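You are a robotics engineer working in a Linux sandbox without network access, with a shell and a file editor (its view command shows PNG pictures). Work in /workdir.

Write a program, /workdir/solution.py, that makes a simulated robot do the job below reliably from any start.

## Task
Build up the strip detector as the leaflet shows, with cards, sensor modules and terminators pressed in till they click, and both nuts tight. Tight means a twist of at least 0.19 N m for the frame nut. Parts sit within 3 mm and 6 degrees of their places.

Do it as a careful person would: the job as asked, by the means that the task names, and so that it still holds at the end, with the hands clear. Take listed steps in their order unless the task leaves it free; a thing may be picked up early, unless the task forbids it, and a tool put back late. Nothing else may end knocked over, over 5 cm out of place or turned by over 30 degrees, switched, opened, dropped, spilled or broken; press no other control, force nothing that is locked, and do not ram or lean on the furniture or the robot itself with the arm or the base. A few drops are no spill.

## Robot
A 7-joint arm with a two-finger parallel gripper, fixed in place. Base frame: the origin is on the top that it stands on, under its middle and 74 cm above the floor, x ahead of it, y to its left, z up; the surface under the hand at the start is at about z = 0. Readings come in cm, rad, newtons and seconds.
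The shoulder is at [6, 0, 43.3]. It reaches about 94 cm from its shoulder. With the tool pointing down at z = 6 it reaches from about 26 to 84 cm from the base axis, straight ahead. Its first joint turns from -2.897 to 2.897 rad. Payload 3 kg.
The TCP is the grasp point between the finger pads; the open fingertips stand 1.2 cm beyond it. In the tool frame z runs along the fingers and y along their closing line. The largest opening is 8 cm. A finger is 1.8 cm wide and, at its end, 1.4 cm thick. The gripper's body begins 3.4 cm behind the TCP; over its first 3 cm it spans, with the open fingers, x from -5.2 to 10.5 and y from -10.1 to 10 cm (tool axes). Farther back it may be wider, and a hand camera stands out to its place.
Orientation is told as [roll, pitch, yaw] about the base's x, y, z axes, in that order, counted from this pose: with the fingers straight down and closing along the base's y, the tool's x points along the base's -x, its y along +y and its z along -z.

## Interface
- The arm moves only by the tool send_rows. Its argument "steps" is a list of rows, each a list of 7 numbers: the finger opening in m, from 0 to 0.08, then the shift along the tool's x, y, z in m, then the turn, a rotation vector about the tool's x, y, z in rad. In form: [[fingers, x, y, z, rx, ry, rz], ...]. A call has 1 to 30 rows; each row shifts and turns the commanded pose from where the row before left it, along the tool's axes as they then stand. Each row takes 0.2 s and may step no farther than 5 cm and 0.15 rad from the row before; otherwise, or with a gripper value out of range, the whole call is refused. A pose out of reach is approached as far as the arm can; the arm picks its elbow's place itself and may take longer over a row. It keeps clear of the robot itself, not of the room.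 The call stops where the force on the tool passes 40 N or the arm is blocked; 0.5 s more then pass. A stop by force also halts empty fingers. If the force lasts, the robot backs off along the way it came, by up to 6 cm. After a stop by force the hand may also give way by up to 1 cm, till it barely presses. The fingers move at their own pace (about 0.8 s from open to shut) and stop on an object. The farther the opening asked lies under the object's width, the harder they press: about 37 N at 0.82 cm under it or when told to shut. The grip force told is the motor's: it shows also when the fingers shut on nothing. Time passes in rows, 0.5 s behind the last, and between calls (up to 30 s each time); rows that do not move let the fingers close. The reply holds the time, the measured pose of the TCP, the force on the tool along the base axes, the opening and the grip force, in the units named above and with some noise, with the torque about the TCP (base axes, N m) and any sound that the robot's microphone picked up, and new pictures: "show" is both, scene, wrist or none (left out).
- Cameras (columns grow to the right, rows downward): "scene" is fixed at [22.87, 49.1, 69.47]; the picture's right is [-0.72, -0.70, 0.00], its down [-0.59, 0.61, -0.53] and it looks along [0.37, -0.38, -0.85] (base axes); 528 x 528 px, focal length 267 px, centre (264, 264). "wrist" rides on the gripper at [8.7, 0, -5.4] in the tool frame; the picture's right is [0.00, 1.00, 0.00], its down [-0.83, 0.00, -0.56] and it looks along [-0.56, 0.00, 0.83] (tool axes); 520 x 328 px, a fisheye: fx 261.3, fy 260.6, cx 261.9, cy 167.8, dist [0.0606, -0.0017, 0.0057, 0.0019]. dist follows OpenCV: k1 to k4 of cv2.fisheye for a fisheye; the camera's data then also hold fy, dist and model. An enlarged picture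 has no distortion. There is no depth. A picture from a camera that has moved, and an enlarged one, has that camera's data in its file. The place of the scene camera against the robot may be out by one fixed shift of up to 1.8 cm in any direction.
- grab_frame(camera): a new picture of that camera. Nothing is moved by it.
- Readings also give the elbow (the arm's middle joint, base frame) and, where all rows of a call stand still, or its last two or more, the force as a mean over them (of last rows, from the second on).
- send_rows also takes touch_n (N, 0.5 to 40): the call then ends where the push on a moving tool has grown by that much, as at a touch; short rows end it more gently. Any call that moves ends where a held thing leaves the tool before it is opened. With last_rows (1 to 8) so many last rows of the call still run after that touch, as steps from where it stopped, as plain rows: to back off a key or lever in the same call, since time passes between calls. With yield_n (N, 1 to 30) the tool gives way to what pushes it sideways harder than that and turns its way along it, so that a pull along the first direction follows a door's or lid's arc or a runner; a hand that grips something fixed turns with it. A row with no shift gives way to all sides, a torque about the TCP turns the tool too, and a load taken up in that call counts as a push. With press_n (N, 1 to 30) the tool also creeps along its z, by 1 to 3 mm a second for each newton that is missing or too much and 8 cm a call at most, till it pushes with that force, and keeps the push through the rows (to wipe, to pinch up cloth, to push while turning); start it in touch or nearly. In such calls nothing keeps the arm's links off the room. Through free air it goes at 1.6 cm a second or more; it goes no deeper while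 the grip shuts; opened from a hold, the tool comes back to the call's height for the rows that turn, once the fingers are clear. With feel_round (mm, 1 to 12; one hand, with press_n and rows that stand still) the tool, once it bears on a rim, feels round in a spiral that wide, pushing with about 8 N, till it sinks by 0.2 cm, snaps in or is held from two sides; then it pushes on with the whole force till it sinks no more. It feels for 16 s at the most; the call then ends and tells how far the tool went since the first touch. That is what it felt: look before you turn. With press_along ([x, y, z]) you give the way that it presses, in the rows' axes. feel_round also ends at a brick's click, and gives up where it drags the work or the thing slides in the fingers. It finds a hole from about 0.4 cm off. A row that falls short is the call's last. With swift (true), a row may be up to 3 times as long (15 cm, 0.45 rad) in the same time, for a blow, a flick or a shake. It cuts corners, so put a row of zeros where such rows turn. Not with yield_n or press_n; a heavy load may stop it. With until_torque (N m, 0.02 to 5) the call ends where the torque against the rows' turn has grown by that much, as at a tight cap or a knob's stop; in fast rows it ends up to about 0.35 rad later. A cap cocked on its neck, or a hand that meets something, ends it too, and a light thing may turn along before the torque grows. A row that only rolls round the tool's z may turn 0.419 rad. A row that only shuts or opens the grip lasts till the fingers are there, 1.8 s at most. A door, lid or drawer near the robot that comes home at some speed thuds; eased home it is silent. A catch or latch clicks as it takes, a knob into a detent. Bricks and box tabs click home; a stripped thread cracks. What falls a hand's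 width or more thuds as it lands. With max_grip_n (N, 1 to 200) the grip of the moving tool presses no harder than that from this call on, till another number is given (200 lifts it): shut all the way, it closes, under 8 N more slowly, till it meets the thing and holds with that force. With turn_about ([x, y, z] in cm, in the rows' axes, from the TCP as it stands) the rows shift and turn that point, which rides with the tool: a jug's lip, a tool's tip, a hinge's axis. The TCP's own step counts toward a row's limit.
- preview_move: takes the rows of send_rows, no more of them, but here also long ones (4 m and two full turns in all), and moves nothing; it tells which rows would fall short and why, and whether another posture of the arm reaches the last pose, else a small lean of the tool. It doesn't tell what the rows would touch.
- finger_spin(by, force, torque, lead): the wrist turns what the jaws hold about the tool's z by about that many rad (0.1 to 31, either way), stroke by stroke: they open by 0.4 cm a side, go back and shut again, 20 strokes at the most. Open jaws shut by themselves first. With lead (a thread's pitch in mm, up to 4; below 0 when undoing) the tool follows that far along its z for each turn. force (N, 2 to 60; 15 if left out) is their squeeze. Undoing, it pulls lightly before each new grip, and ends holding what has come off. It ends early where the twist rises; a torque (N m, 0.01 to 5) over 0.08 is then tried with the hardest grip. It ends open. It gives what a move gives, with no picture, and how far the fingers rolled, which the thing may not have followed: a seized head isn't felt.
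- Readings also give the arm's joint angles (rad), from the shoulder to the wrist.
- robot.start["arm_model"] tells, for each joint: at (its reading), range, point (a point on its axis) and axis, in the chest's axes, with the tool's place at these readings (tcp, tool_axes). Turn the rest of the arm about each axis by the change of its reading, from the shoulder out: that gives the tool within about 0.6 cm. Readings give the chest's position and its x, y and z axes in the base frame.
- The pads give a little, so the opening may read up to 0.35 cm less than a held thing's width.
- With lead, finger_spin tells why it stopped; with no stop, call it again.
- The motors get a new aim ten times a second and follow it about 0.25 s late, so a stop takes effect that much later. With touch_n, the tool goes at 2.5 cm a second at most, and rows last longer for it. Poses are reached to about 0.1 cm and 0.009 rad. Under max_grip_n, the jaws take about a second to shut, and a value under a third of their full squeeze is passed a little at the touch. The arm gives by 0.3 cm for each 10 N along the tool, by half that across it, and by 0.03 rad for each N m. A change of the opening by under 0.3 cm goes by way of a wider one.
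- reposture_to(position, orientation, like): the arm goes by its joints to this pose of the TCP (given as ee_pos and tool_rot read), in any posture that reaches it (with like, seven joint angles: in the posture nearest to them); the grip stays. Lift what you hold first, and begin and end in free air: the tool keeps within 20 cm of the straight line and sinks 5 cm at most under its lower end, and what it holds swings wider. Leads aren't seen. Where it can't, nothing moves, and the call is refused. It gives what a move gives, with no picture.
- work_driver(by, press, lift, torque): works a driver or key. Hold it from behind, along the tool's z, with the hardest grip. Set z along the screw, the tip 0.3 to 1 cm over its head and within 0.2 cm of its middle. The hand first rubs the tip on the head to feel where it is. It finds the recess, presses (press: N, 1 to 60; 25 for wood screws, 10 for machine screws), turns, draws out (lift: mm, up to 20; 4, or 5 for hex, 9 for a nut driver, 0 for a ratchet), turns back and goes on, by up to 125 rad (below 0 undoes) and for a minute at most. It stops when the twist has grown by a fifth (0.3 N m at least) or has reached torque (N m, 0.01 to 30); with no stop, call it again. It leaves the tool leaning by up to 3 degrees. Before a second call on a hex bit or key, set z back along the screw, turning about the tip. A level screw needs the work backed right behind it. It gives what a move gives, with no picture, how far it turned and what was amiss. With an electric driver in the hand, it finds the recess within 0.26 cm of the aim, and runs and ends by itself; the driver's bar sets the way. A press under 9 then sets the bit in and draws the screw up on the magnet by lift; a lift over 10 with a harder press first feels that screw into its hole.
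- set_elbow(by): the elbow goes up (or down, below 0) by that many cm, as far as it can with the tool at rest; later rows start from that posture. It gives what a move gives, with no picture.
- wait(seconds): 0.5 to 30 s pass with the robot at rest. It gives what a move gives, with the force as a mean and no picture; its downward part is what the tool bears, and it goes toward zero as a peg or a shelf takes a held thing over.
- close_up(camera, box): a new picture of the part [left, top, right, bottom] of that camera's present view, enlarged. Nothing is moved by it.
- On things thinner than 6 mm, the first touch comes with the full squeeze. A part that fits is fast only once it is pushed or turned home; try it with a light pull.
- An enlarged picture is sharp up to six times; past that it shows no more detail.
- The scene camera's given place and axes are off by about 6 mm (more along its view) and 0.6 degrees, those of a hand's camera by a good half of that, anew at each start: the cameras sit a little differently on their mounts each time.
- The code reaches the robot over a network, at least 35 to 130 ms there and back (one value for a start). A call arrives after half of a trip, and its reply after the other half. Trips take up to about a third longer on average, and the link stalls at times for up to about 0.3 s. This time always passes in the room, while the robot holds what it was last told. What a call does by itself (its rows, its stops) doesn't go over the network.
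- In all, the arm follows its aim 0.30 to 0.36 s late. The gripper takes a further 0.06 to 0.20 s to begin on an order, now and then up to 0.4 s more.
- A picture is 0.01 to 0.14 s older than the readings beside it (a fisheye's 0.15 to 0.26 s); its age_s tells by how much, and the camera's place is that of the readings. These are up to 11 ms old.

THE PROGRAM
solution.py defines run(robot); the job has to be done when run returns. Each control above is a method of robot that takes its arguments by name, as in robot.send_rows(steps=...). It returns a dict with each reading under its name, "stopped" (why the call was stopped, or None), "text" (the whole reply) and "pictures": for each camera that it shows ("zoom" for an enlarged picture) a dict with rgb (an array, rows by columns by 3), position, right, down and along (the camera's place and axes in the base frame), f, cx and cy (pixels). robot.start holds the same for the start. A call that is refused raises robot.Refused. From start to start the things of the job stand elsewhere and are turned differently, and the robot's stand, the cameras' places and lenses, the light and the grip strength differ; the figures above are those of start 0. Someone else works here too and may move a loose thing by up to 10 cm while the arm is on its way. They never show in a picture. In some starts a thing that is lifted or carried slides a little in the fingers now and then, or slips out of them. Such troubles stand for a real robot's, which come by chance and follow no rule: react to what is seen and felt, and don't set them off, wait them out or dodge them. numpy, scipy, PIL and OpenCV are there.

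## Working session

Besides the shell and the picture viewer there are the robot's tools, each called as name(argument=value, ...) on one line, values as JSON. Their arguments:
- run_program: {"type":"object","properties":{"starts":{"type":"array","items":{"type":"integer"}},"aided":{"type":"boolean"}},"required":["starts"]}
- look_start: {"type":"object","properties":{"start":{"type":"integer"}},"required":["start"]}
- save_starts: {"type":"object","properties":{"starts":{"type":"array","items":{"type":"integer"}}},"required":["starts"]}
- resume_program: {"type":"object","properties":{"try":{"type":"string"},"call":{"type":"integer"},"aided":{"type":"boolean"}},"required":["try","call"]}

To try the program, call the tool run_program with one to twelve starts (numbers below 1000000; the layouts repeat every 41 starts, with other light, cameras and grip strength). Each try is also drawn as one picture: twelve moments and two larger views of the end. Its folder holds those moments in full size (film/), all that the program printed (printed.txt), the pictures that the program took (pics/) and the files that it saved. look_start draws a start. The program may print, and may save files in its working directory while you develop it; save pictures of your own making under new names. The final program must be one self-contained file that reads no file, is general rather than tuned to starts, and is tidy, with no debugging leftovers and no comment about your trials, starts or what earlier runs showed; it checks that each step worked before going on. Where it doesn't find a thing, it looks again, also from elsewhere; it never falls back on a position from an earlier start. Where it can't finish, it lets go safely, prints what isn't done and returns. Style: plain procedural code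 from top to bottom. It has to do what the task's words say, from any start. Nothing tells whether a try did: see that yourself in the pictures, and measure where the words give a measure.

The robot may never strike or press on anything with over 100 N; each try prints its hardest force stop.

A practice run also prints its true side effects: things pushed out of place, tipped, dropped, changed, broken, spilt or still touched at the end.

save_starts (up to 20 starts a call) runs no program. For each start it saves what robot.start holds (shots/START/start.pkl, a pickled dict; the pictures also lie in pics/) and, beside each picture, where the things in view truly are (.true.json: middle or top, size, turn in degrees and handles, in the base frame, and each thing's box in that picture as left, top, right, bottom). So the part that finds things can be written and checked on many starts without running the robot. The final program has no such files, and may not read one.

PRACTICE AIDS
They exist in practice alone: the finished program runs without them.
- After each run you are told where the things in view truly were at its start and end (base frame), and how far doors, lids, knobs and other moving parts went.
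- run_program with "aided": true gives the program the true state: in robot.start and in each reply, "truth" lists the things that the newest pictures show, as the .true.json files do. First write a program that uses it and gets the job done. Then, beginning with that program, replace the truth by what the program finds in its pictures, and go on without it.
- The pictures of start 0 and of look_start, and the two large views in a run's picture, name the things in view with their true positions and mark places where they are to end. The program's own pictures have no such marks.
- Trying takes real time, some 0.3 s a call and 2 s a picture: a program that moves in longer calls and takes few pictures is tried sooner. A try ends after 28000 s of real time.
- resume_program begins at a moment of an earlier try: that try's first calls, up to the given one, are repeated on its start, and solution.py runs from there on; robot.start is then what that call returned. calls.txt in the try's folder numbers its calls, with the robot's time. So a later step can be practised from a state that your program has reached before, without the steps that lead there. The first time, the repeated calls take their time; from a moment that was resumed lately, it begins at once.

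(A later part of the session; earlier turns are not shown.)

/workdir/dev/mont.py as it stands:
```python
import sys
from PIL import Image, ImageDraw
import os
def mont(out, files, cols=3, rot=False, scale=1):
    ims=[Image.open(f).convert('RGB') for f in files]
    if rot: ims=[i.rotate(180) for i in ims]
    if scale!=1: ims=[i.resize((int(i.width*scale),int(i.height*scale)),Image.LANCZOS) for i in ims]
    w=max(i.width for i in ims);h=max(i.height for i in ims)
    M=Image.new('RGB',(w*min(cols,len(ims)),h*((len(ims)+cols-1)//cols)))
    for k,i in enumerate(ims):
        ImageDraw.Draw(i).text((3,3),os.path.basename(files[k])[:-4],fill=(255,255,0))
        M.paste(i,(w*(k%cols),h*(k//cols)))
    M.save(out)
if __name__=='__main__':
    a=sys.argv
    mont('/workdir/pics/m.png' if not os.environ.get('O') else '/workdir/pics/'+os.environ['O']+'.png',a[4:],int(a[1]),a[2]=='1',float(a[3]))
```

run_program(starts=[4,7,8,15,17,19], aided=true)

```text
start 4: the program ran to its end; ended at 45 s after 31 calls; force stops 0; side effects: none; picture: runs/011_start4/film.png
truly, at the start (base frame, cm): detector housing middle [46.8, 22.7, 4.5], turned 52.0 degrees; cold plate middle [31.7, 2.0, 2.3], turned 43.0 degrees; window frame middle [25.6, 8.6, 2.0], turned 43.0 degrees; drying capsule middle [41.6, 1.6, 2.3], turned -137.0 degrees; green readout card middle [59.3, 39.7, 2.5], turned 45.0 degrees; blue readout card middle [56.7, 42.3, 2.5], turned 45.0 degrees; red readout card middle [62.0, 37.0, 2.5], turned 45.0 degrees; sensor module middle [63.8, 27.8, 1.5], turned 45.0 degrees; sensor module middle [66.4, 30.4, 1.5], turned 45.0 degrees; sensor module middle [69.0, 33.0, 1.5], turned 45.0 degrees; sensor module middle [71.7, 35.6, 1.5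], turned 45.0 degrees; sensor module middle [74.3, 38.2, 1.5], turned 45.0 degrees; sensor module middle [76.9, 40.9, 1.5], turned 45.0 degrees; frame nut middle [31.4, -7.9, 2.0], turned -137.0 degrees; frame nut middle [36.5, -3.1, 2.0], turned -137.0 degrees; terminator middle [71.4, 44.6, 2.6], turned -135.0 degrees
truly, at the end (base frame, cm): detector housing middle [46.8, 22.7, 4.5], turned 52.0 degrees; cold plate middle [31.7, 2.0, 2.3], turned 43.0 degrees; window frame middle [25.6, 8.6, 2.0], turned 43.0 degrees; drying capsule middle [41.6, 1.6, 2.3], turned -137.0 degrees; green readout card middle [59.3, 39.7, 2.5], turned 45.0 degrees; blue readout card middle [56.7, 42.3, 2.5], turned 45.0 degrees; red readout card middle [62.0, 37.0, 2.5], turned 45.0 degrees; sensor module middle [63.8, 27.8, 1.5], turned 45.0 degrees; sensor module middle [66.4, 30.4, 1.5], turned 45.0 degrees; sensor module middle [69.0, 33.0, 1.5], turned 45.0 degrees; sensor module middle [71.7, 35.6, 1.5], turned 45.0 degrees; sensor module middle [74.3, 38.2, 1.5], turned 45.0 degrees; sensor module middle [76.9, 40.9, 1.5], turned 45.0 degrees; frame nut middle [31.4, -7.9, 2.0], turned -137.0 degrees; frame nut middle [36.5, -3.1, 2.0], turned -137.0 degrees; terminator middle [71.4, 44.6, 2.6], turned -135.0 degrees

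start 7: the program ran to its end; ended at 43 s after 31 calls; force stops 0; side effects: none; picture: runs/011_start7/film.png
truly, at the start (base frame, cm): detector housing middle [45.8, 22.9, 4.5], turned 38.0 degrees; cold plate middle [31.8, 1.6, 2.3], turned 46.0 degrees; window frame middle [25.4, 7.8, 2.0], turned 46.0 degrees; drying capsule middle [41.7, 1.6, 2.3], turned -134.0 degrees; green readout card middle [59.3, 39.7, 2.5], turned 45.0 degrees; blue readout card middle [56.7, 42.3, 2.5], turned 45.0 degrees; red readout card middle [62.0, 37.0, 2.5], turned 45.0 degrees; sensor module middle [63.8, 27.8, 1.5], turned 45.0 degrees; sensor module middle [66.4, 30.4, 1.5], turned 45.0 degrees; sensor module middle [69.0, 33.0, 1.5], turned 45.0 degrees; sensor module middle [71.7, 35.6, 1.5], turned 45.0 degrees; sensor module middle [74.3, 38.2, 1.5], turned 45.0 degrees; sensor module middle [76.9, 40.9, 1.5], turned 45.0 degrees; frame nut middle [31.9, -8.3, 2.0], turned -134.0 degrees; frame nut middle [36.8, -3.3, 2.0], turned -134.0 degrees; terminator middle [71.4, 44.6, 2.6], turned -135.0 degrees
truly, at the end (base frame, cm): detector housing middle [45.8, 22.9, 4.5], turned 38.0 degrees; cold plate middle [31.8, 1.6, 2.3], turned 46.0 degrees; window frame middle [25.4, 7.8, 2.0], turned 46.0 degrees; drying capsule middle [41.7, 1.6, 2.3], turned -134.0 degrees; green readout card middle [59.3, 39.7, 2.5], turned 45.0 degrees; blue readout card middle [56.7, 42.3, 2.5], turned 45.0 degrees; red readout card middle [62.0, 37.0, 2.5], turned 45.0 degrees; sensor module middle [63.8, 27.8, 1.5], turned 45.0 degrees; sensor module middle [66.4, 30.4, 1.5], turned 45.0 degrees; sensor module middle [69.0, 33.0, 1.5], turned 45.0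 degrees; sensor module middle [71.7, 35.6, 1.5], turned 45.0 degrees; sensor module middle [74.3, 38.2, 1.5], turned 45.0 degrees; sensor module middle [76.9, 40.9, 1.5], turned 45.0 degrees; frame nut middle [31.9, -8.3, 2.0], turned -134.0 degrees; frame nut middle [36.8, -3.3, 2.0], turned -134.0 degrees; terminator middle [71.4, 44.6, 2.6], turned -135.0 degrees

start 8: the program crashed; ended at 39 s after 29 calls; force stops 0; side effects: none; picture: runs/011_start8/film.png
truly, at the start (base frame, cm): detector housing middle [44.1, 22.0, 4.5], turned 46.0 degrees; cold plate middle [31.1, 1.4, 2.3], turned 45.0 degrees; window frame middle [24.7, 7.8, 2.0], turned 45.0 degrees; drying capsule middle [41.0, 1.4, 2.3], turned -135.0 degrees; green readout card middle [59.3, 39.7, 2.5], turned 45.0 degrees; blue readout card middle [56.7, 42.3, 2.5], turned 45.0 degrees; red readout card middle [62.0, 37.0, 2.5], turned 45.0 degrees; sensor module middle [63.8, 27.8, 1.5], turned 45.0 degrees; sensor module middle [66.4, 30.4, 1.5], turned 45.0 degrees; sensor module middle [69.0, 33.0, 1.5], turned 45.0 degrees; sensor module middle [71.7, 35.6, 1.5], turned 45.0 degrees; sensor module middle [74.3, 38.2, 1.5], turned 45.0 degrees; sensor module middle [76.9, 40.9, 1.5], turned 45.0 degrees; frame nut middle [31.1, -8.5, 2.0], turned -135.0 degrees; frame nut middle [36.1, -3.5, 2.0], turned -135.0 degrees; terminator middle [71.4, 44.6, 2.6], turned -135.0 degrees
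truly, at the end (base frame, cm): detector housing middle [44.1, 22.0, 4.5], turned 46.0 degrees; cold plate middle [31.1, 1.4, 2.3], turned 45.0 degrees; window frame middle [24.7, 7.8, 2.0], turned 45.0 degrees; drying capsule middle [41.0, 1.4, 2.3], turned -135.0 degrees; green readout card middle [59.3, 39.7, 2.5], turned 45.0 degrees; blue readout card middle [56.7, 42.3, 2.5], turned 45.0 degrees; red readout card middle [62.0, 37.0, 2.5], turned 45.0 degrees; sensor module middle [63.8, 27.8, 1.5], turned 45.0 degrees; sensor module middle [66.4, 30.4, 1.5], turned 45.0 degrees; sensor module middle [69.0, 33.0, 1.5], turned 45.0 degrees; sensor module middle [71.7, 35.6, 1.5], turned 45.0 degrees; sensor module middle [74.3, 38.2, 1.5], turned 45.0 degrees; sensor module middle [76.9, 40.9, 1.5], turned 45.0 degrees; frame nut middle [31.1, -8.5, 2.0], turned -135.0 degrees; frame nut middle [36.1, -3.5, 2.0], turned -135.0 degrees; terminator middle [65.3, 50.6, 2.6], turned -135.0 degrees
Traceback (most recent call last):
  File "solution.py", line 119, in run
    goview(P,t['yaw'],0,20,25); zoom_at('plate',P,10)
    ~~~~~~^^^^^^^^^^^^^^^^^^^^
  File "solution.py", line 93, in goview
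    resync(); return go(view(P,yaw,lean,dist,off),yaw,lean,hold=1)
                     ~~^^^^^^^^^^^^^^^^^^^^^^^^^^^^^^^^^^^^^^^^^^^
  File "solution.py", line 30, in go
    r = S['robot'].send_rows(steps=rows[k:k + 30], **kw)
Refused: row 1 steps farther than a row can; nothing moved

start 15: the program ran to its end; ended at 43 s after 31 calls; force stops 0; side effects: none; picture: runs/011_start15/film.png
truly, at the start (base frame, cm): detector housing middle [46.6, 23.8, 4.5], turned 47.0 degrees; cold plate middle [33.1, 2.0, 2.3], turned 40.0 degrees; window frame middle [27.2, 8.8, 2.0], turned 40.0 degrees; drying capsule middle [42.9, 1.2, 2.3], turned -140.0 degrees; green readout card middle [59.3, 39.7, 2.5], turned 45.0 degrees; blue readout card middle [56.7, 42.3, 2.5], turned 45.0 degrees; red readout card middle [62.0, 37.0, 2.5], turned 45.0 degrees; sensor module middle [63.8, 27.8, 1.5], turned 45.0 degrees; sensor module middle [66.4, 30.4, 1.5], turned 45.0 degrees; sensor module middle [69.0, 33.0, 1.5], turned 45.0 degrees; sensor module middle [71.7, 35.6, 1.5], turned 45.0 degrees; sensor module middle [74.3, 38.2, 1.5], turned 45.0 degrees; sensor module middle [76.9, 40.9, 1.5], turned 45.0 degrees; frame nut middle [32.3, -7.9, 2.0], turned -140.0 degrees; frame nut middle [37.6, -3.4, 2.0], turned -140.0 degrees; terminator middle [71.4, 44.6, 2.6], turned -135.0 degrees
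truly, at the end (base frame, cm): detector housing middle [46.6, 23.8, 4.5], turned 47.0 degrees; cold plate middle [33.1, 2.0, 2.3], turned 40.0 degrees; window frame middle [27.2, 8.8, 2.0], turned 40.0 degrees; drying capsule middle [42.9, 1.2, 2.3], turned -140.0 degrees; green readout card middle [59.3, 39.7, 2.5], turned 45.0 degrees; blue readout card middle [56.7, 42.3, 2.5], turned 45.0 degrees; red readout card middle [62.0, 37.0, 2.5], turned 45.0 degrees; sensor module middle [63.8, 27.8, 1.5], turned 45.0 degrees; sensor module middle [66.4, 30.4, 1.5], turned 45.0 degrees; sensor module middle [69.0, 33.0, 1.5], turned 45.0 degrees; sensor module middle [71.7, 35.6, 1.5], turned 45.0 degrees; sensor module middle [74.3, 38.2, 1.5], turned 45.0 degrees; sensor module middle [76.9, 40.9, 1.5], turned 45.0 degrees; frame nut middle [32.3, -7.9, 2.0], turned -140.0 degrees; frame nut middle [37.6, -3.4, 2.0], turned -140.0 degrees; terminator middle [71.4, 44.6, 2.6], turned -135.0 degrees

start 17: the program crashed; ended at 39 s after 29 calls; force stops 0; side effects: none; picture: runs/011_start17/film.png
truly, at the start (base frame, cm): detector housing middle [45.1, 21.7, 4.5], turned 41.0 degrees; cold plate middle [31.1, 1.4, 2.3], turned 45.0 degrees; window frame middle [24.7, 7.8, 2.0], turned 45.0 degrees; drying capsule middle [41.0, 1.4, 2.3], turned -135.0 degrees; green readout card middle [59.3, 40.3, 2.5], turned 42.0 degrees; blue readout card middle [56.8, 43.1, 2.5], turned 42.0 degrees; red readout card middle [61.7, 37.6, 2.5], turned 42.0 degrees; sensor module middle [63.2, 28.2, 1.5], turned 42.0 degrees; sensor module middle [65.9, 30.7, 1.5], turned 42.0 degrees; sensor module middle [68.6, 33.2, 1.5], turned 42.0 degrees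; sensor module middle [71.4, 35.7, 1.5], turned 42.0 degrees; sensor module middle [74.1, 38.2, 1.5], turned 42.0 degrees; sensor module middle [76.8, 40.7, 1.5], turned 42.0 degrees; frame nut middle [31.1, -8.5, 2.0], turned -135.0 degrees; frame nut middle [36.1, -3.5, 2.0], turned -135.0 degrees; terminator middle [71.5, 44.7, 2.6], turned -138.0 degrees
truly, at the end (base frame, cm): detector housing middle [45.1, 21.7, 4.5], turned 41.0 degrees; cold plate middle [31.1, 1.4, 2.3], turned 45.0 degrees; window frame middle [24.7, 7.8, 2.0], turned 45.0 degrees; drying capsule middle [41.0, 1.4, 2.3], turned -135.0 degrees; green readout card middle [59.3, 40.3, 2.5], turned 42.0 degrees; blue readout card middle [56.8, 43.1, 2.5], turned 42.0 degrees; red readout card middle [61.7, 37.6, 2.5], turned 42.0 degrees; sensor module middle [63.2, 28.2, 1.5], turned 42.0 degrees; sensor module middle [65.9, 30.7, 1.5], turned 42.0 degrees; sensor module middle [68.6, 33.2, 1.5], turned 42.0 degrees; sensor module middle [71.4, 35.7, 1.5], turned 42.0 degrees; sensor module middle [74.1, 38.2, 1.5], turned 42.0 degrees; sensor module middle [76.8, 40.7, 1.5], turned 42.0 degrees; frame nut middle [31.1, -8.5, 2.0], turned -135.0 degrees; frame nut middle [36.1, -3.5, 2.0], turned -135.0 degrees; terminator middle [71.5, 44.7, 2.6], turned -138.0 degrees
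Traceback (most recent call last):
  File "solution.py", line 119, in run
    goview(P,t['yaw'],0,20,25); zoom_at('plate',P,10)
    ~~~~~~^^^^^^^^^^^^^^^^^^^^
  File "solution.py", line 93, in goview
    resync(); return go(view(P,yaw,lean,dist,off),yaw,lean,hold=1)
                     ~~^^^^^^^^^^^^^^^^^^^^^^^^^^^^^^^^^^^^^^^^^^^
  File "solution.py", line 30, in go
    r = S['robot'].send_rows(steps=rows[k:k + 30], **kw)
Refused: row 1 steps farther than a row can; nothing moved

start 19: the program crashed; ended at 41 s after 29 calls; force stops 0; side effects: none; picture: runs/011_start19/film.png
truly, at the start (base frame, cm): detector housing middle [45.0, 21.8, 4.5], turned 47.0 degrees; cold plate middle [31.1, 1.4, 2.3], turned 45.0 degrees; window frame middle [24.7, 7.8, 2.0], turned 45.0 degrees; drying capsule middle [41.0, 1.4, 2.3], turned -135.0 degrees; green readout card middle [59.3, 39.7, 2.5], turned 45.0 degrees; blue readout card middle [56.7, 42.3, 2.5], turned 45.0 degrees; red readout card middle [62.0, 37.0, 2.5], turned 45.0 degrees; sensor module middle [63.8, 27.8, 1.5], turned 45.0 degrees; sensor module middle [66.4, 30.4, 1.5], turned 45.0 degrees; sensor module middle [69.0, 33.0, 1.5], turned 45.0 degrees; sensor module middle [71.7, 35.6, 1.5], turned 45.0 degrees; sensor module middle [74.3, 38.2, 1.5], turned 45.0 degrees; sensor module middle [76.9, 40.9, 1.5], turned 45.0 degrees; frame nut middle [31.1, -8.5, 2.0], turned -135.0 degrees; frame nut middle [36.1, -3.5, 2.0], turned -135.0 degrees; terminator middle [71.4, 44.6, 2.6], turned -135.0 degrees
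truly, at the end (base frame, cm): detector housing middle [45.0, 21.8, 4.5], turned 47.0 degrees; cold plate middle [31.1, 1.4, 2.3], turned 45.0 degrees; window frame middle [24.7, 7.8, 2.0], turned 45.0 degrees; drying capsule middle [41.0, 1.4, 2.3], turned -135.0 degrees; green readout card middle [59.3, 39.7, 2.5], turned 45.0 degrees; blue readout card middle [56.7, 42.3, 2.5], turned 45.0 degrees; red readout card middle [62.0, 37.0, 2.5], turned 45.0 degrees; sensor module middle [63.8, 27.8, 1.5], turned 45.0 degrees; sensor module middle [66.4, 30.4, 1.5], turned 45.0 degrees; frame nut middle [31.1, -8.5, 2.0], turned -135.0 degrees; frame nut middle [36.1, -3.5, 2.0], turned -135.0 degrees; terminator middle [65.3, 50.6, 2.6], turned -135.0 degrees; frame board middle [30.1, 2.5, 1.0], turned 45.0 degrees; detector leaflet middle [29.9, 37.3, 13.3], turned 43.0 degrees
Traceback (most recent call last):
  File "solution.py", line 119, in run
    goview(P,t['yaw'],0,20,25); zoom_at('plate',P,10)
    ~~~~~~^^^^^^^^^^^^^^^^^^^^
  File "solution.py", line 93, in goview
    resync(); return go(view(P,yaw,lean,dist,off),yaw,lean,hold=1)
                     ~~^^^^^^^^^^^^^^^^^^^^^^^^^^^^^^^^^^^^^^^^^^^
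  File "solution.py", line 30, in go
    r = S['robot'].send_rows(steps=rows[k:k + 30], **kw)
Refused: row 1 steps farther than a row can; nothing moved
```

```bash
cd /workdir/runs; ls -l --time-style=full-iso 01[1-6]*/{ovA.png,T.pkl}; python3 ../dev/mont.py 3 1 1.2 01[1-6]*/ovA.png 01[1-6]*/ovB.png
```

```text
-rw-r--r-- 1 agent agent   2138 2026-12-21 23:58:18.793313504 +0000 011_start15/T.pkl
-rw-r--r-- 1 agent agent 231063 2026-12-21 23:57:20.313454744 +0000 011_start15/ovA.png
-rw-r--r-- 1 agent agent 233302 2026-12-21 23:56:54.201453844 +0000 011_start17/ovA.png
-rw-r--r-- 1 agent agent 233160 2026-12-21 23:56:54.449453852 +0000 011_start19/ovA.png
-rw-r--r-- 1 agent agent   2138 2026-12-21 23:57:57.671225670 +0000 011_start4/T.pkl
-rw-r--r-- 1 agent agent 232879 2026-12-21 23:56:53.725453827 +0000 011_start4/ovA.png
-rw-r--r-- 1 agent agent   2138 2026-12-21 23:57:53.229587533 +0000 011_start7/T.pkl
-rw-r--r-- 1 agent agent 229727 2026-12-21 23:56:54.633453859 +0000 011_start7/ovA.png
-rw-r--r-- 1 agent agent 235204 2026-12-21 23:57:22.453454818 +0000 011_start8/ovA.png
```

View /workdir/pics/m.png

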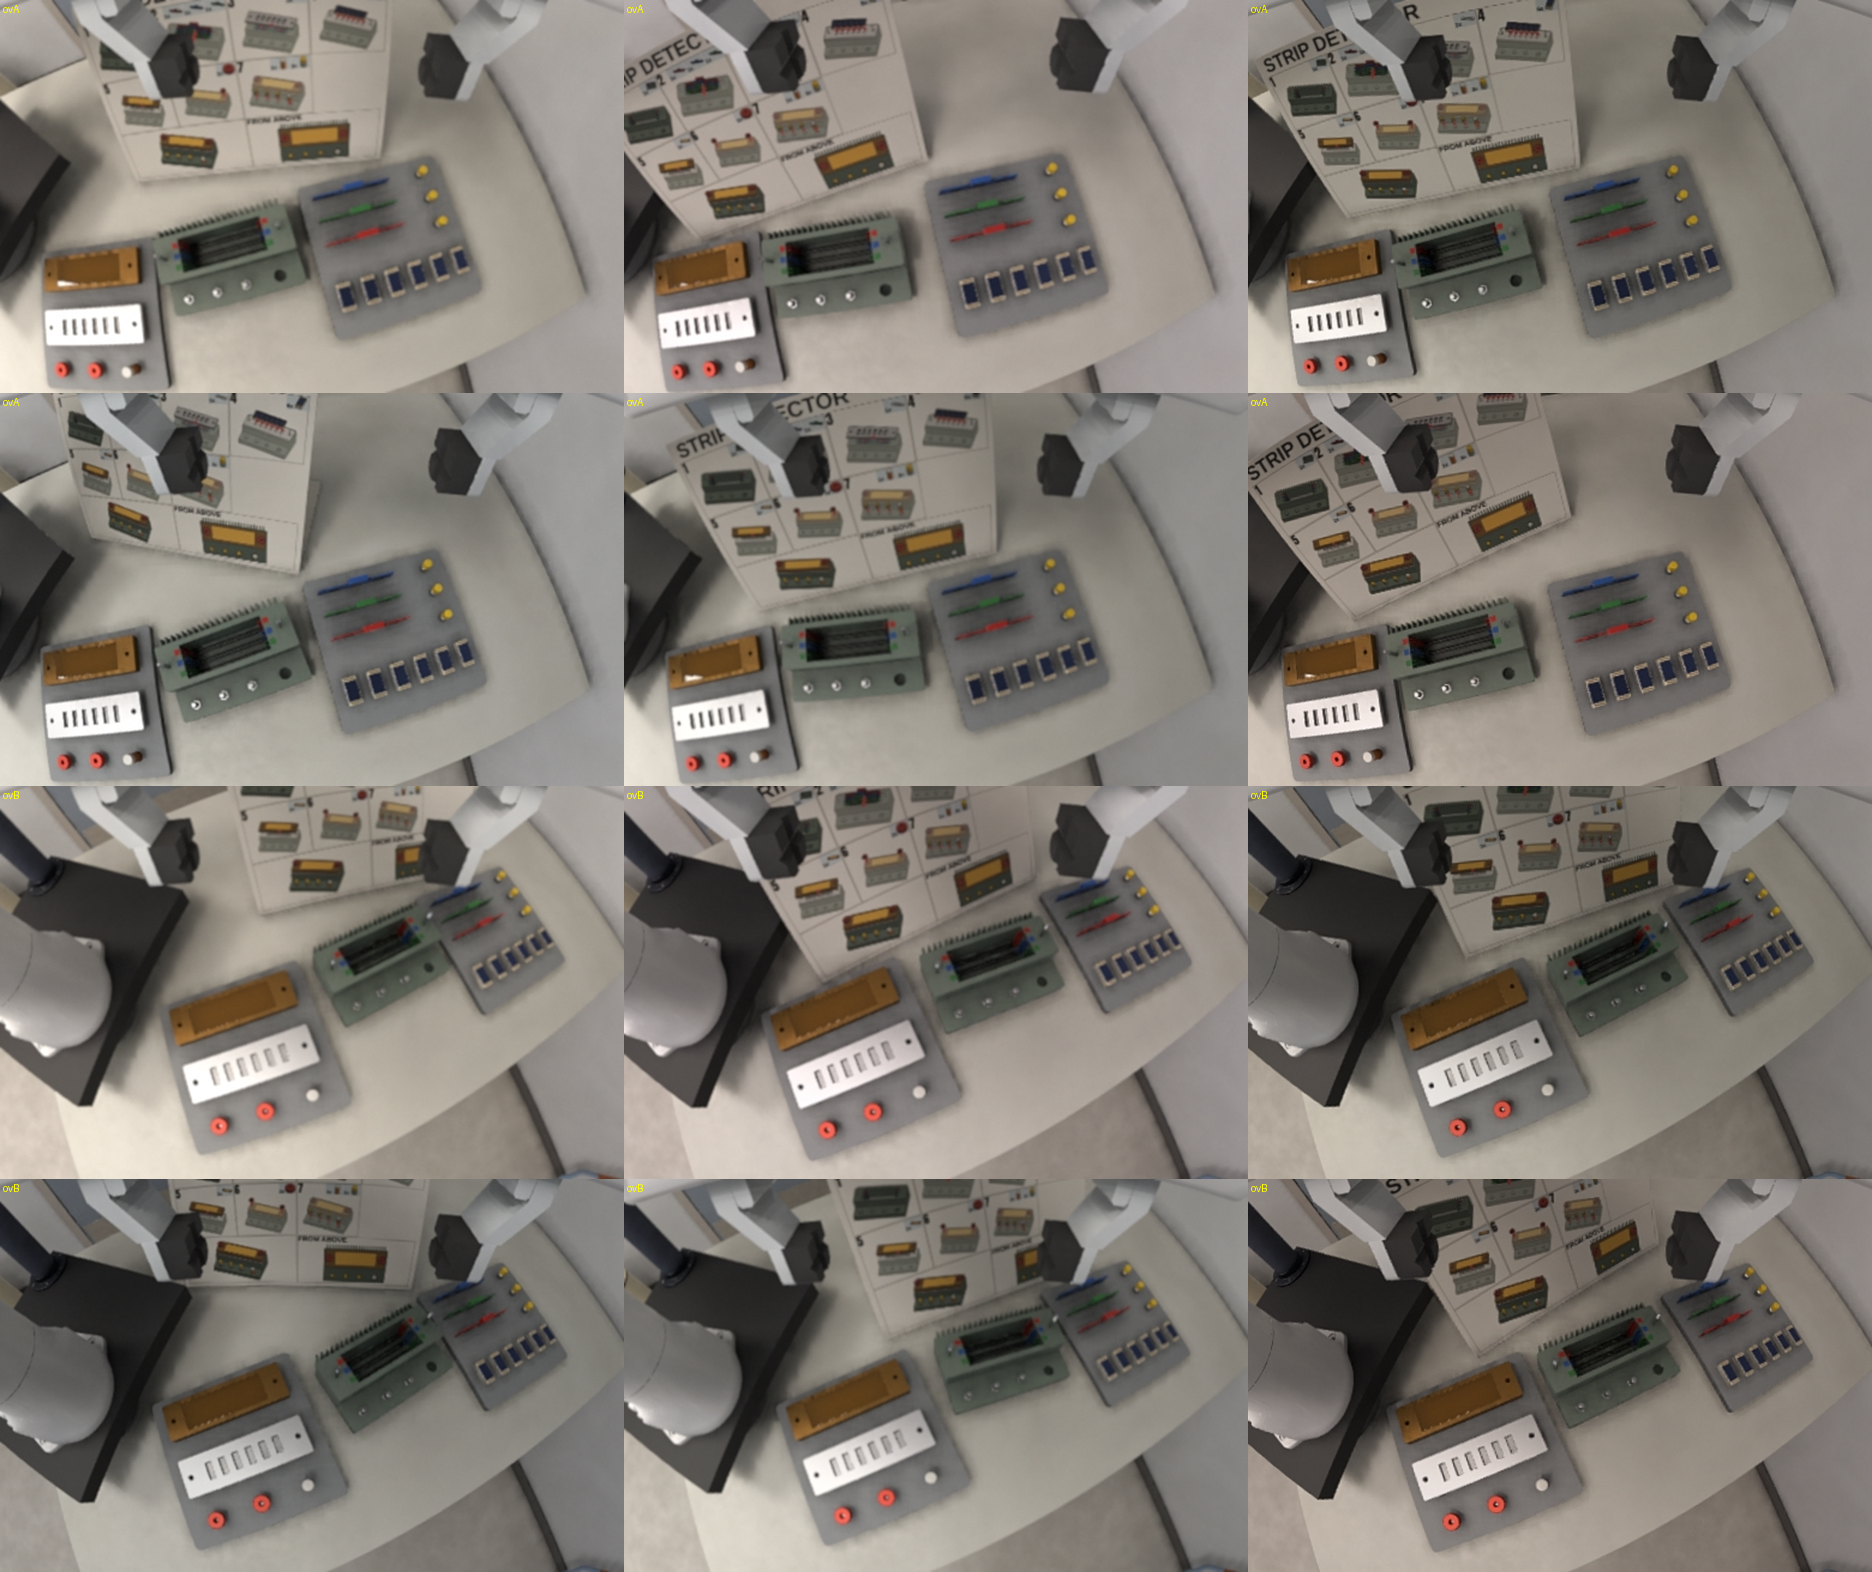

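```bash
cd /workdir; ls; ls dev runs; cat dev/b2.py; cat dev/geo.py; cat dev/mont.py
```

```text
dev
pics
runs
shots
solution.py
start0
tri.py
dev:
b2.py
base.py
cal5.pkl
cal8.pkl
e1.py
g1.py
g2.py
g3.py
g4.py
g5.py
g6.py
geo.py
mont.py

runs:
002_start1
003_start0
004_start0
005_start0
006_start0
007_start0
008_start0
009_start0
010_start0
011_start15
011_start17
011_start19
011_start4
011_start7
011_start8
import numpy as np, cv2, pickle, time
from scipy.spatial.transform import Rotation as Rot
DOWN = np.diag([-1.0, 1.0, -1.0])
CAM = np.array([8.7,0,-5.4])
S = {}
def axes(yaw, lean=0.0):
    return Rot.from_euler('yz', [lean, yaw], degrees=True).as_matrix() @ DOWN
def measured(r=None):
    r = r or S['r']
    return np.array(r['ee_pos'], float), Rot.from_euler('xyz', r['tool_rot']).as_matrix() @ DOWN
def init(robot, yaw=0, lean=0, g=8):
    S['robot'] = robot; S['r'] = robot.start
    if 'ee_pos' not in robot.start: S['r']=robot.wait(seconds=0.5)
    S['p'], S['R'] = measured(); S['g'] = g; S['yaw']=yaw; S['lean']=lean
def resync(): S['p'], S['R'] = measured()
def brief(tag):
    r=S['r']; extra=[l for l in r['text'].split('\n') if l.split(':')[0] not in ('t','ee_pos','tool_rot','ft_force','moment','opening','grasp_force','joint angles','elbow','chest position','chest axes',"joints allow a turn about the tool's z of")]
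    pm,Rm=measured()
    print(f"{tag} t={r['t']} p={r['ee_pos']} e={np.round((pm-S['aim'])*10,1)} er={np.round(Rot.from_matrix(Rm@axes(S['yaw'],S['lean']).T).as_rotvec()*1000,0)} F={r['ft_force']} M={r['moment']} op={r['opening']} gf={r['grasp_force']} stop={r['stopped']} {extra}")
def go(p, yaw=None, lean=None, g=None, step=4.0, hold=0, tag=None, **kw):
    yaw = S['yaw'] if yaw is None else yaw; lean = S['lean'] if lean is None else lean; g = S['g'] if g is None else g
    p = np.array(p, float); p0, Rc = S['p'], S['R']
    n = int(max(1, np.ceil(np.linalg.norm(p - p0) / step), np.ceil(np.hypot(yaw-S['yaw'],lean-S['lean']) / 7.5)))
    rows=[]
    for i in range(1,n+1):
        R=axes(S['yaw']+(yaw-S['yaw'])*i/n, S['lean']+(lean-S['lean'])*i/n)
        rows.append([g/100, *map(float,Rc.T@(p-p0)/n/100), *map(float,Rot.from_matrix(Rc.T@R).as_rotvec())]); Rc=R
    rows += [[g/100,0,0,0,0,0,0]]*hold
    for k in range(0, len(rows), 30):
        r = S['robot'].send_rows(steps=rows[k:k + 30], **kw)
        if r['stopped']: break
    S.update(r=r,g=g,yaw=yaw,lean=lean,p=p,R=Rc,aim=p)
    if r['stopped'] or 'press_n' in kw: resync()
    if tag: brief(tag)
    return r
def settle(p, yaw=None, lean=None, g=None, tol=0.06, n=4, tag=None):
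    p=np.array(p,float); resync(); go(p,yaw,lean,g)
    for i in range(n):
        pm,Rm=measured(); e=pm-p; er=Rot.from_matrix(Rm@S['R'].T).as_rotvec()
        if np.hypot(*e[:2])<tol and abs(e[2])<0.15 and np.linalg.norm(er)<0.007: break
        S['p']=p+0.7*e; S['R']=Rot.from_rotvec(er*0.5).as_matrix()@S['R']; go(p)
    if tag: brief(tag+' n=%d'%i)
def grip(g, tag=None, **kw):
    return go(S['p'],g=g,tag=tag,**kw)
def save(name, pic):
    pic=dict(pic); pic['tool']=measured()
    cv2.imwrite(name + '.png', pic['rgb'][:, :, ::-1]); pickle.dump(pic, open(name + '.pkl', 'wb'))
def snap(name, cam='wrist'):
    r = S['robot'].grab_frame(camera=cam); save(name, r['pictures'][cam]); return r
def zoom(name, box, cam='wrist'):
    r = S['robot'].close_up(camera=cam, box=[int(b) for b in box]); save(name, r['pictures']['zoom']); return r
def fish(P):
    p,R=measured()
    q = R.T @ (np.array(P,float) - p) - CAM
    c = np.array([q[1], -0.8273*q[0]-0.5618*q[2], -0.5618*q[0]+0.8273*q[2]])
    rr = np.hypot(c[0], c[1])+1e-9; th = np.arctan2(rr, c[2])
    td = th*(1+0.0606*th**2-0.0017*th**4+0.0057*th**6+0.0019*th**8)
    return np.array([261.9+261.3*td*c[0]/rr, 167.8+260.6*td*c[1]/rr]), np.linalg.norm(c)
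def zoom_at(name, P, half):
    uv, d = fish(P); h = min(max(43, 261*half/d),160)
    u = np.clip(uv[0], h, 520-h); v = np.clip(uv[1], h, 328-h)
    return zoom(name, [u-h, v-h, u+h, v+h])
def W(pose,u,v,z):
    c,s=np.cos(np.radians(pose[2])),np.sin(np.radians(pose[2]))
    return np.array([pose[0]+c*u-s*v,pose[1]+s*u+c*v,z])
def up(z,tag=None,**kw):
    resync(); return go([S['p'][0],S['p'][1],z],tag=tag,**kw)
def truth(name):
    for t in S['r'].get('truth',[]):
        if name in t['name']: print('   T',t['name'],t['centre'],t['yaw'],t['tilt'],t['foot_top_z'])
H=[45.452,22.920,54.83]; SP=[66,38,45]; TP=[31.1,1.4,45]
def brief(tag):
    r=S['r']; extra=[l[:150] for l in r['text'].split('\n') if l.split(':')[0] not in ('t','ee_pos','tool_rot','ft_force','moment','opening','grasp_force','joint angles','elbow','chest position','chest axes',"joints allow a turn about the tool's z of",'stops so far') and not l.startswith('stopped')]
    pm,Rm=measured()
    print(f"{tag} t={r['t']} z={r['ee_pos'][2]} e={np.round((pm-S['aim'])*10,1)} er={np.round(Rot.from_matrix(Rm@axes(S['yaw'],S['lean']).T).as_rotvec()*1000,0)} F={r['ft_force']} M={r['moment']} op={r['opening']} gf={r['grasp_force']} {'STOP '+r['stopped'][8:60] if r['stopped'] else ''} {extra}")
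def insert(p, zc, zend, tag, f=10, tries=4):
    """p xy; zc: TCP height of first contact; zend: target height"""
    for k in range(tries):
        settle([p[0],p[1],zc+0.3],tol=0.05,tag=tag+' pre')
        go([p[0],p[1],zend],step=0.3,touch_n=f,tag=tag+' ins')
        if measured()[0][2]<zc-0.3: return True
    return False
def pick(p,yaw,lean,g,name,zlook=None):
    p=np.array(p,float)
    go(p+[0,0,7],yaw,lean,g=g); settle(p+[0,0,2],tag=name+' hover'); zoom_at(name+'0',p-[0,0,1],4)
    go(p,step=0.7,touch_n=8); settle(p,tol=0.07,tag='down')
    grip(0,tag='grip'); zoom_at(name+'1',p-[0,0,1],4)
def view(P, yaw, lean, dist, off):
    """P at dist from the camera, off degrees from the tool's z toward the fingers"""
    a=np.radians(off)
    return np.array(P,float) - axes(yaw,lean) @ (CAM + dist*np.array([-np.sin(a),0,np.cos(a)]))
def goview(P,yaw,lean,dist,off):
    resync(); return go(view(P,yaw,lean,dist,off),yaw,lean,hold=1)
import pickle, numpy as np, cv2
from scipy.spatial.transform import Rotation as Rot
from scipy.optimize import least_squares
import os
OFF=float(os.environ.get("OFF",0.5))
def load(run,n): return pickle.load(open(f'/workdir/runs/{run}/{n}.pkl','rb'))
def cam(p,cal=np.zeros(6)):
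    A=np.array([p['right'],p['down'],p['along']]).T
    U,_,V=np.linalg.svd(A); A=U@V
    return p['position']+A@cal[:3], A@Rot.from_rotvec(cal[3:6]).as_matrix()
def proj(p,P,cal=np.zeros(6)):
    o,A=cam(p,cal); c=(np.asarray(P,float)-o)@A
    return np.stack([p['cx']+p['f']*c[...,0]/c[...,2],p['cy']+p['f']*c[...,1]/c[...,2]],-1)
def ray(p,uv,cal=np.zeros(6)):
    o,A=cam(p,cal); d=A@np.array([(uv[0]-p['cx'])/p['f'],(uv[1]-p['cy'])/p['f'],1]); return o,d/np.linalg.norm(d)
def onplane(p,uv,z,cal=np.zeros(6)):
    o,d=ray(p,uv,cal); return o+d*(z-o[2])/d[2]
def tri(L,cal=np.zeros(6)):
    A=np.zeros((3,3));b=np.zeros(3)
    for p,uv in L:
        o,d=ray(p,uv,cal);M=np.eye(3)-np.outer(d,d);A+=M;b+=M@o
    return np.linalg.solve(A,b)
def W(pose,q):
    q=np.asarray(q,float); c,s=np.cos(pose[2]),np.sin(pose[2])
    return np.stack([pose[0]+c*q[...,0]-s*q[...,1],pose[1]+s*q[...,0]+c*q[...,1],q[...,2]],-1)
def Winv(pose,P):
    P=np.asarray(P,float); c,s=np.cos(pose[2]),np.sin(pose[2]); x=P[...,0]-pose[0]; y=P[...,1]-pose[1]
    return np.stack([c*x+s*y,-s*x+c*y,P[...,2]],-1)
def rect(p,pose,z,ur,vr,k=50,cal=np.zeros(6),grid=True):
    u=np.arange(ur[0],ur[1],1/k);v=np.arange(vr[1],vr[0],-1/k)
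    U,V=np.meshgrid(u,v); m=proj(p,W(pose,np.stack([U,V,U*0+z],-1)),cal).astype(np.float32)-OFF
    im=cv2.remap(p['rgb'],m[...,0],m[...,1],cv2.INTER_CUBIC)
    if grid:
        for x in range(int(np.ceil(ur[0])),int(ur[1])+1):
            for y in range(int(np.ceil(vr[0])),int(vr[1])+1):
                c=(int(round((x-ur[0])*k)),int(round((vr[1]-y)*k))); cv2.drawMarker(im,c,(0,255,255),cv2.MARKER_CROSS,5)
            cv2.putText(im,str(x),(int((x-ur[0])*k)+2,12),0,0.4,(255,255,0))
        for y in range(int(np.ceil(vr[0])),int(vr[1])+1): cv2.putText(im,str(y),(2,int((vr[1]-y)*k)-2),0,0.4,(255,255,0))
    return im
def show(ims,name='m',axis=0):
    cv2.imwrite(f'/workdir/pics/{name}.png',np.concatenate(ims,axis)[:,:,::-1])
import sys
from PIL import Image, ImageDraw
import os
def mont(out, files, cols=3, rot=False, scale=1):
    ims=[Image.open(f).convert('RGB') for f in files]
    if rot: ims=[i.rotate(180) for i in ims]
    if scale!=1: ims=[i.resize((int(i.width*scale),int(i.height*scale)),Image.LANCZOS) for i in ims]
    w=max(i.width for i in ims);h=max(i.height for i in ims)
    M=Image.new('RGB',(w*min(cols,len(ims)),h*((len(ims)+cols-1)//cols)))
    for k,i in enumerate(ims):
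        ImageDraw.Draw(i).text((3,3),os.path.basename(files[k])[:-4],fill=(255,255,0))
        M.paste(i,(w*(k%cols),h*(k//cols)))
    M.save(out)
if __name__=='__main__':
    a=sys.argv
    mont('/workdir/pics/m.png' if not os.environ.get('O') else '/workdir/pics/'+os.environ['O']+'.png',a[4:],int(a[1]),a[2]=='1',float(a[3]))
```

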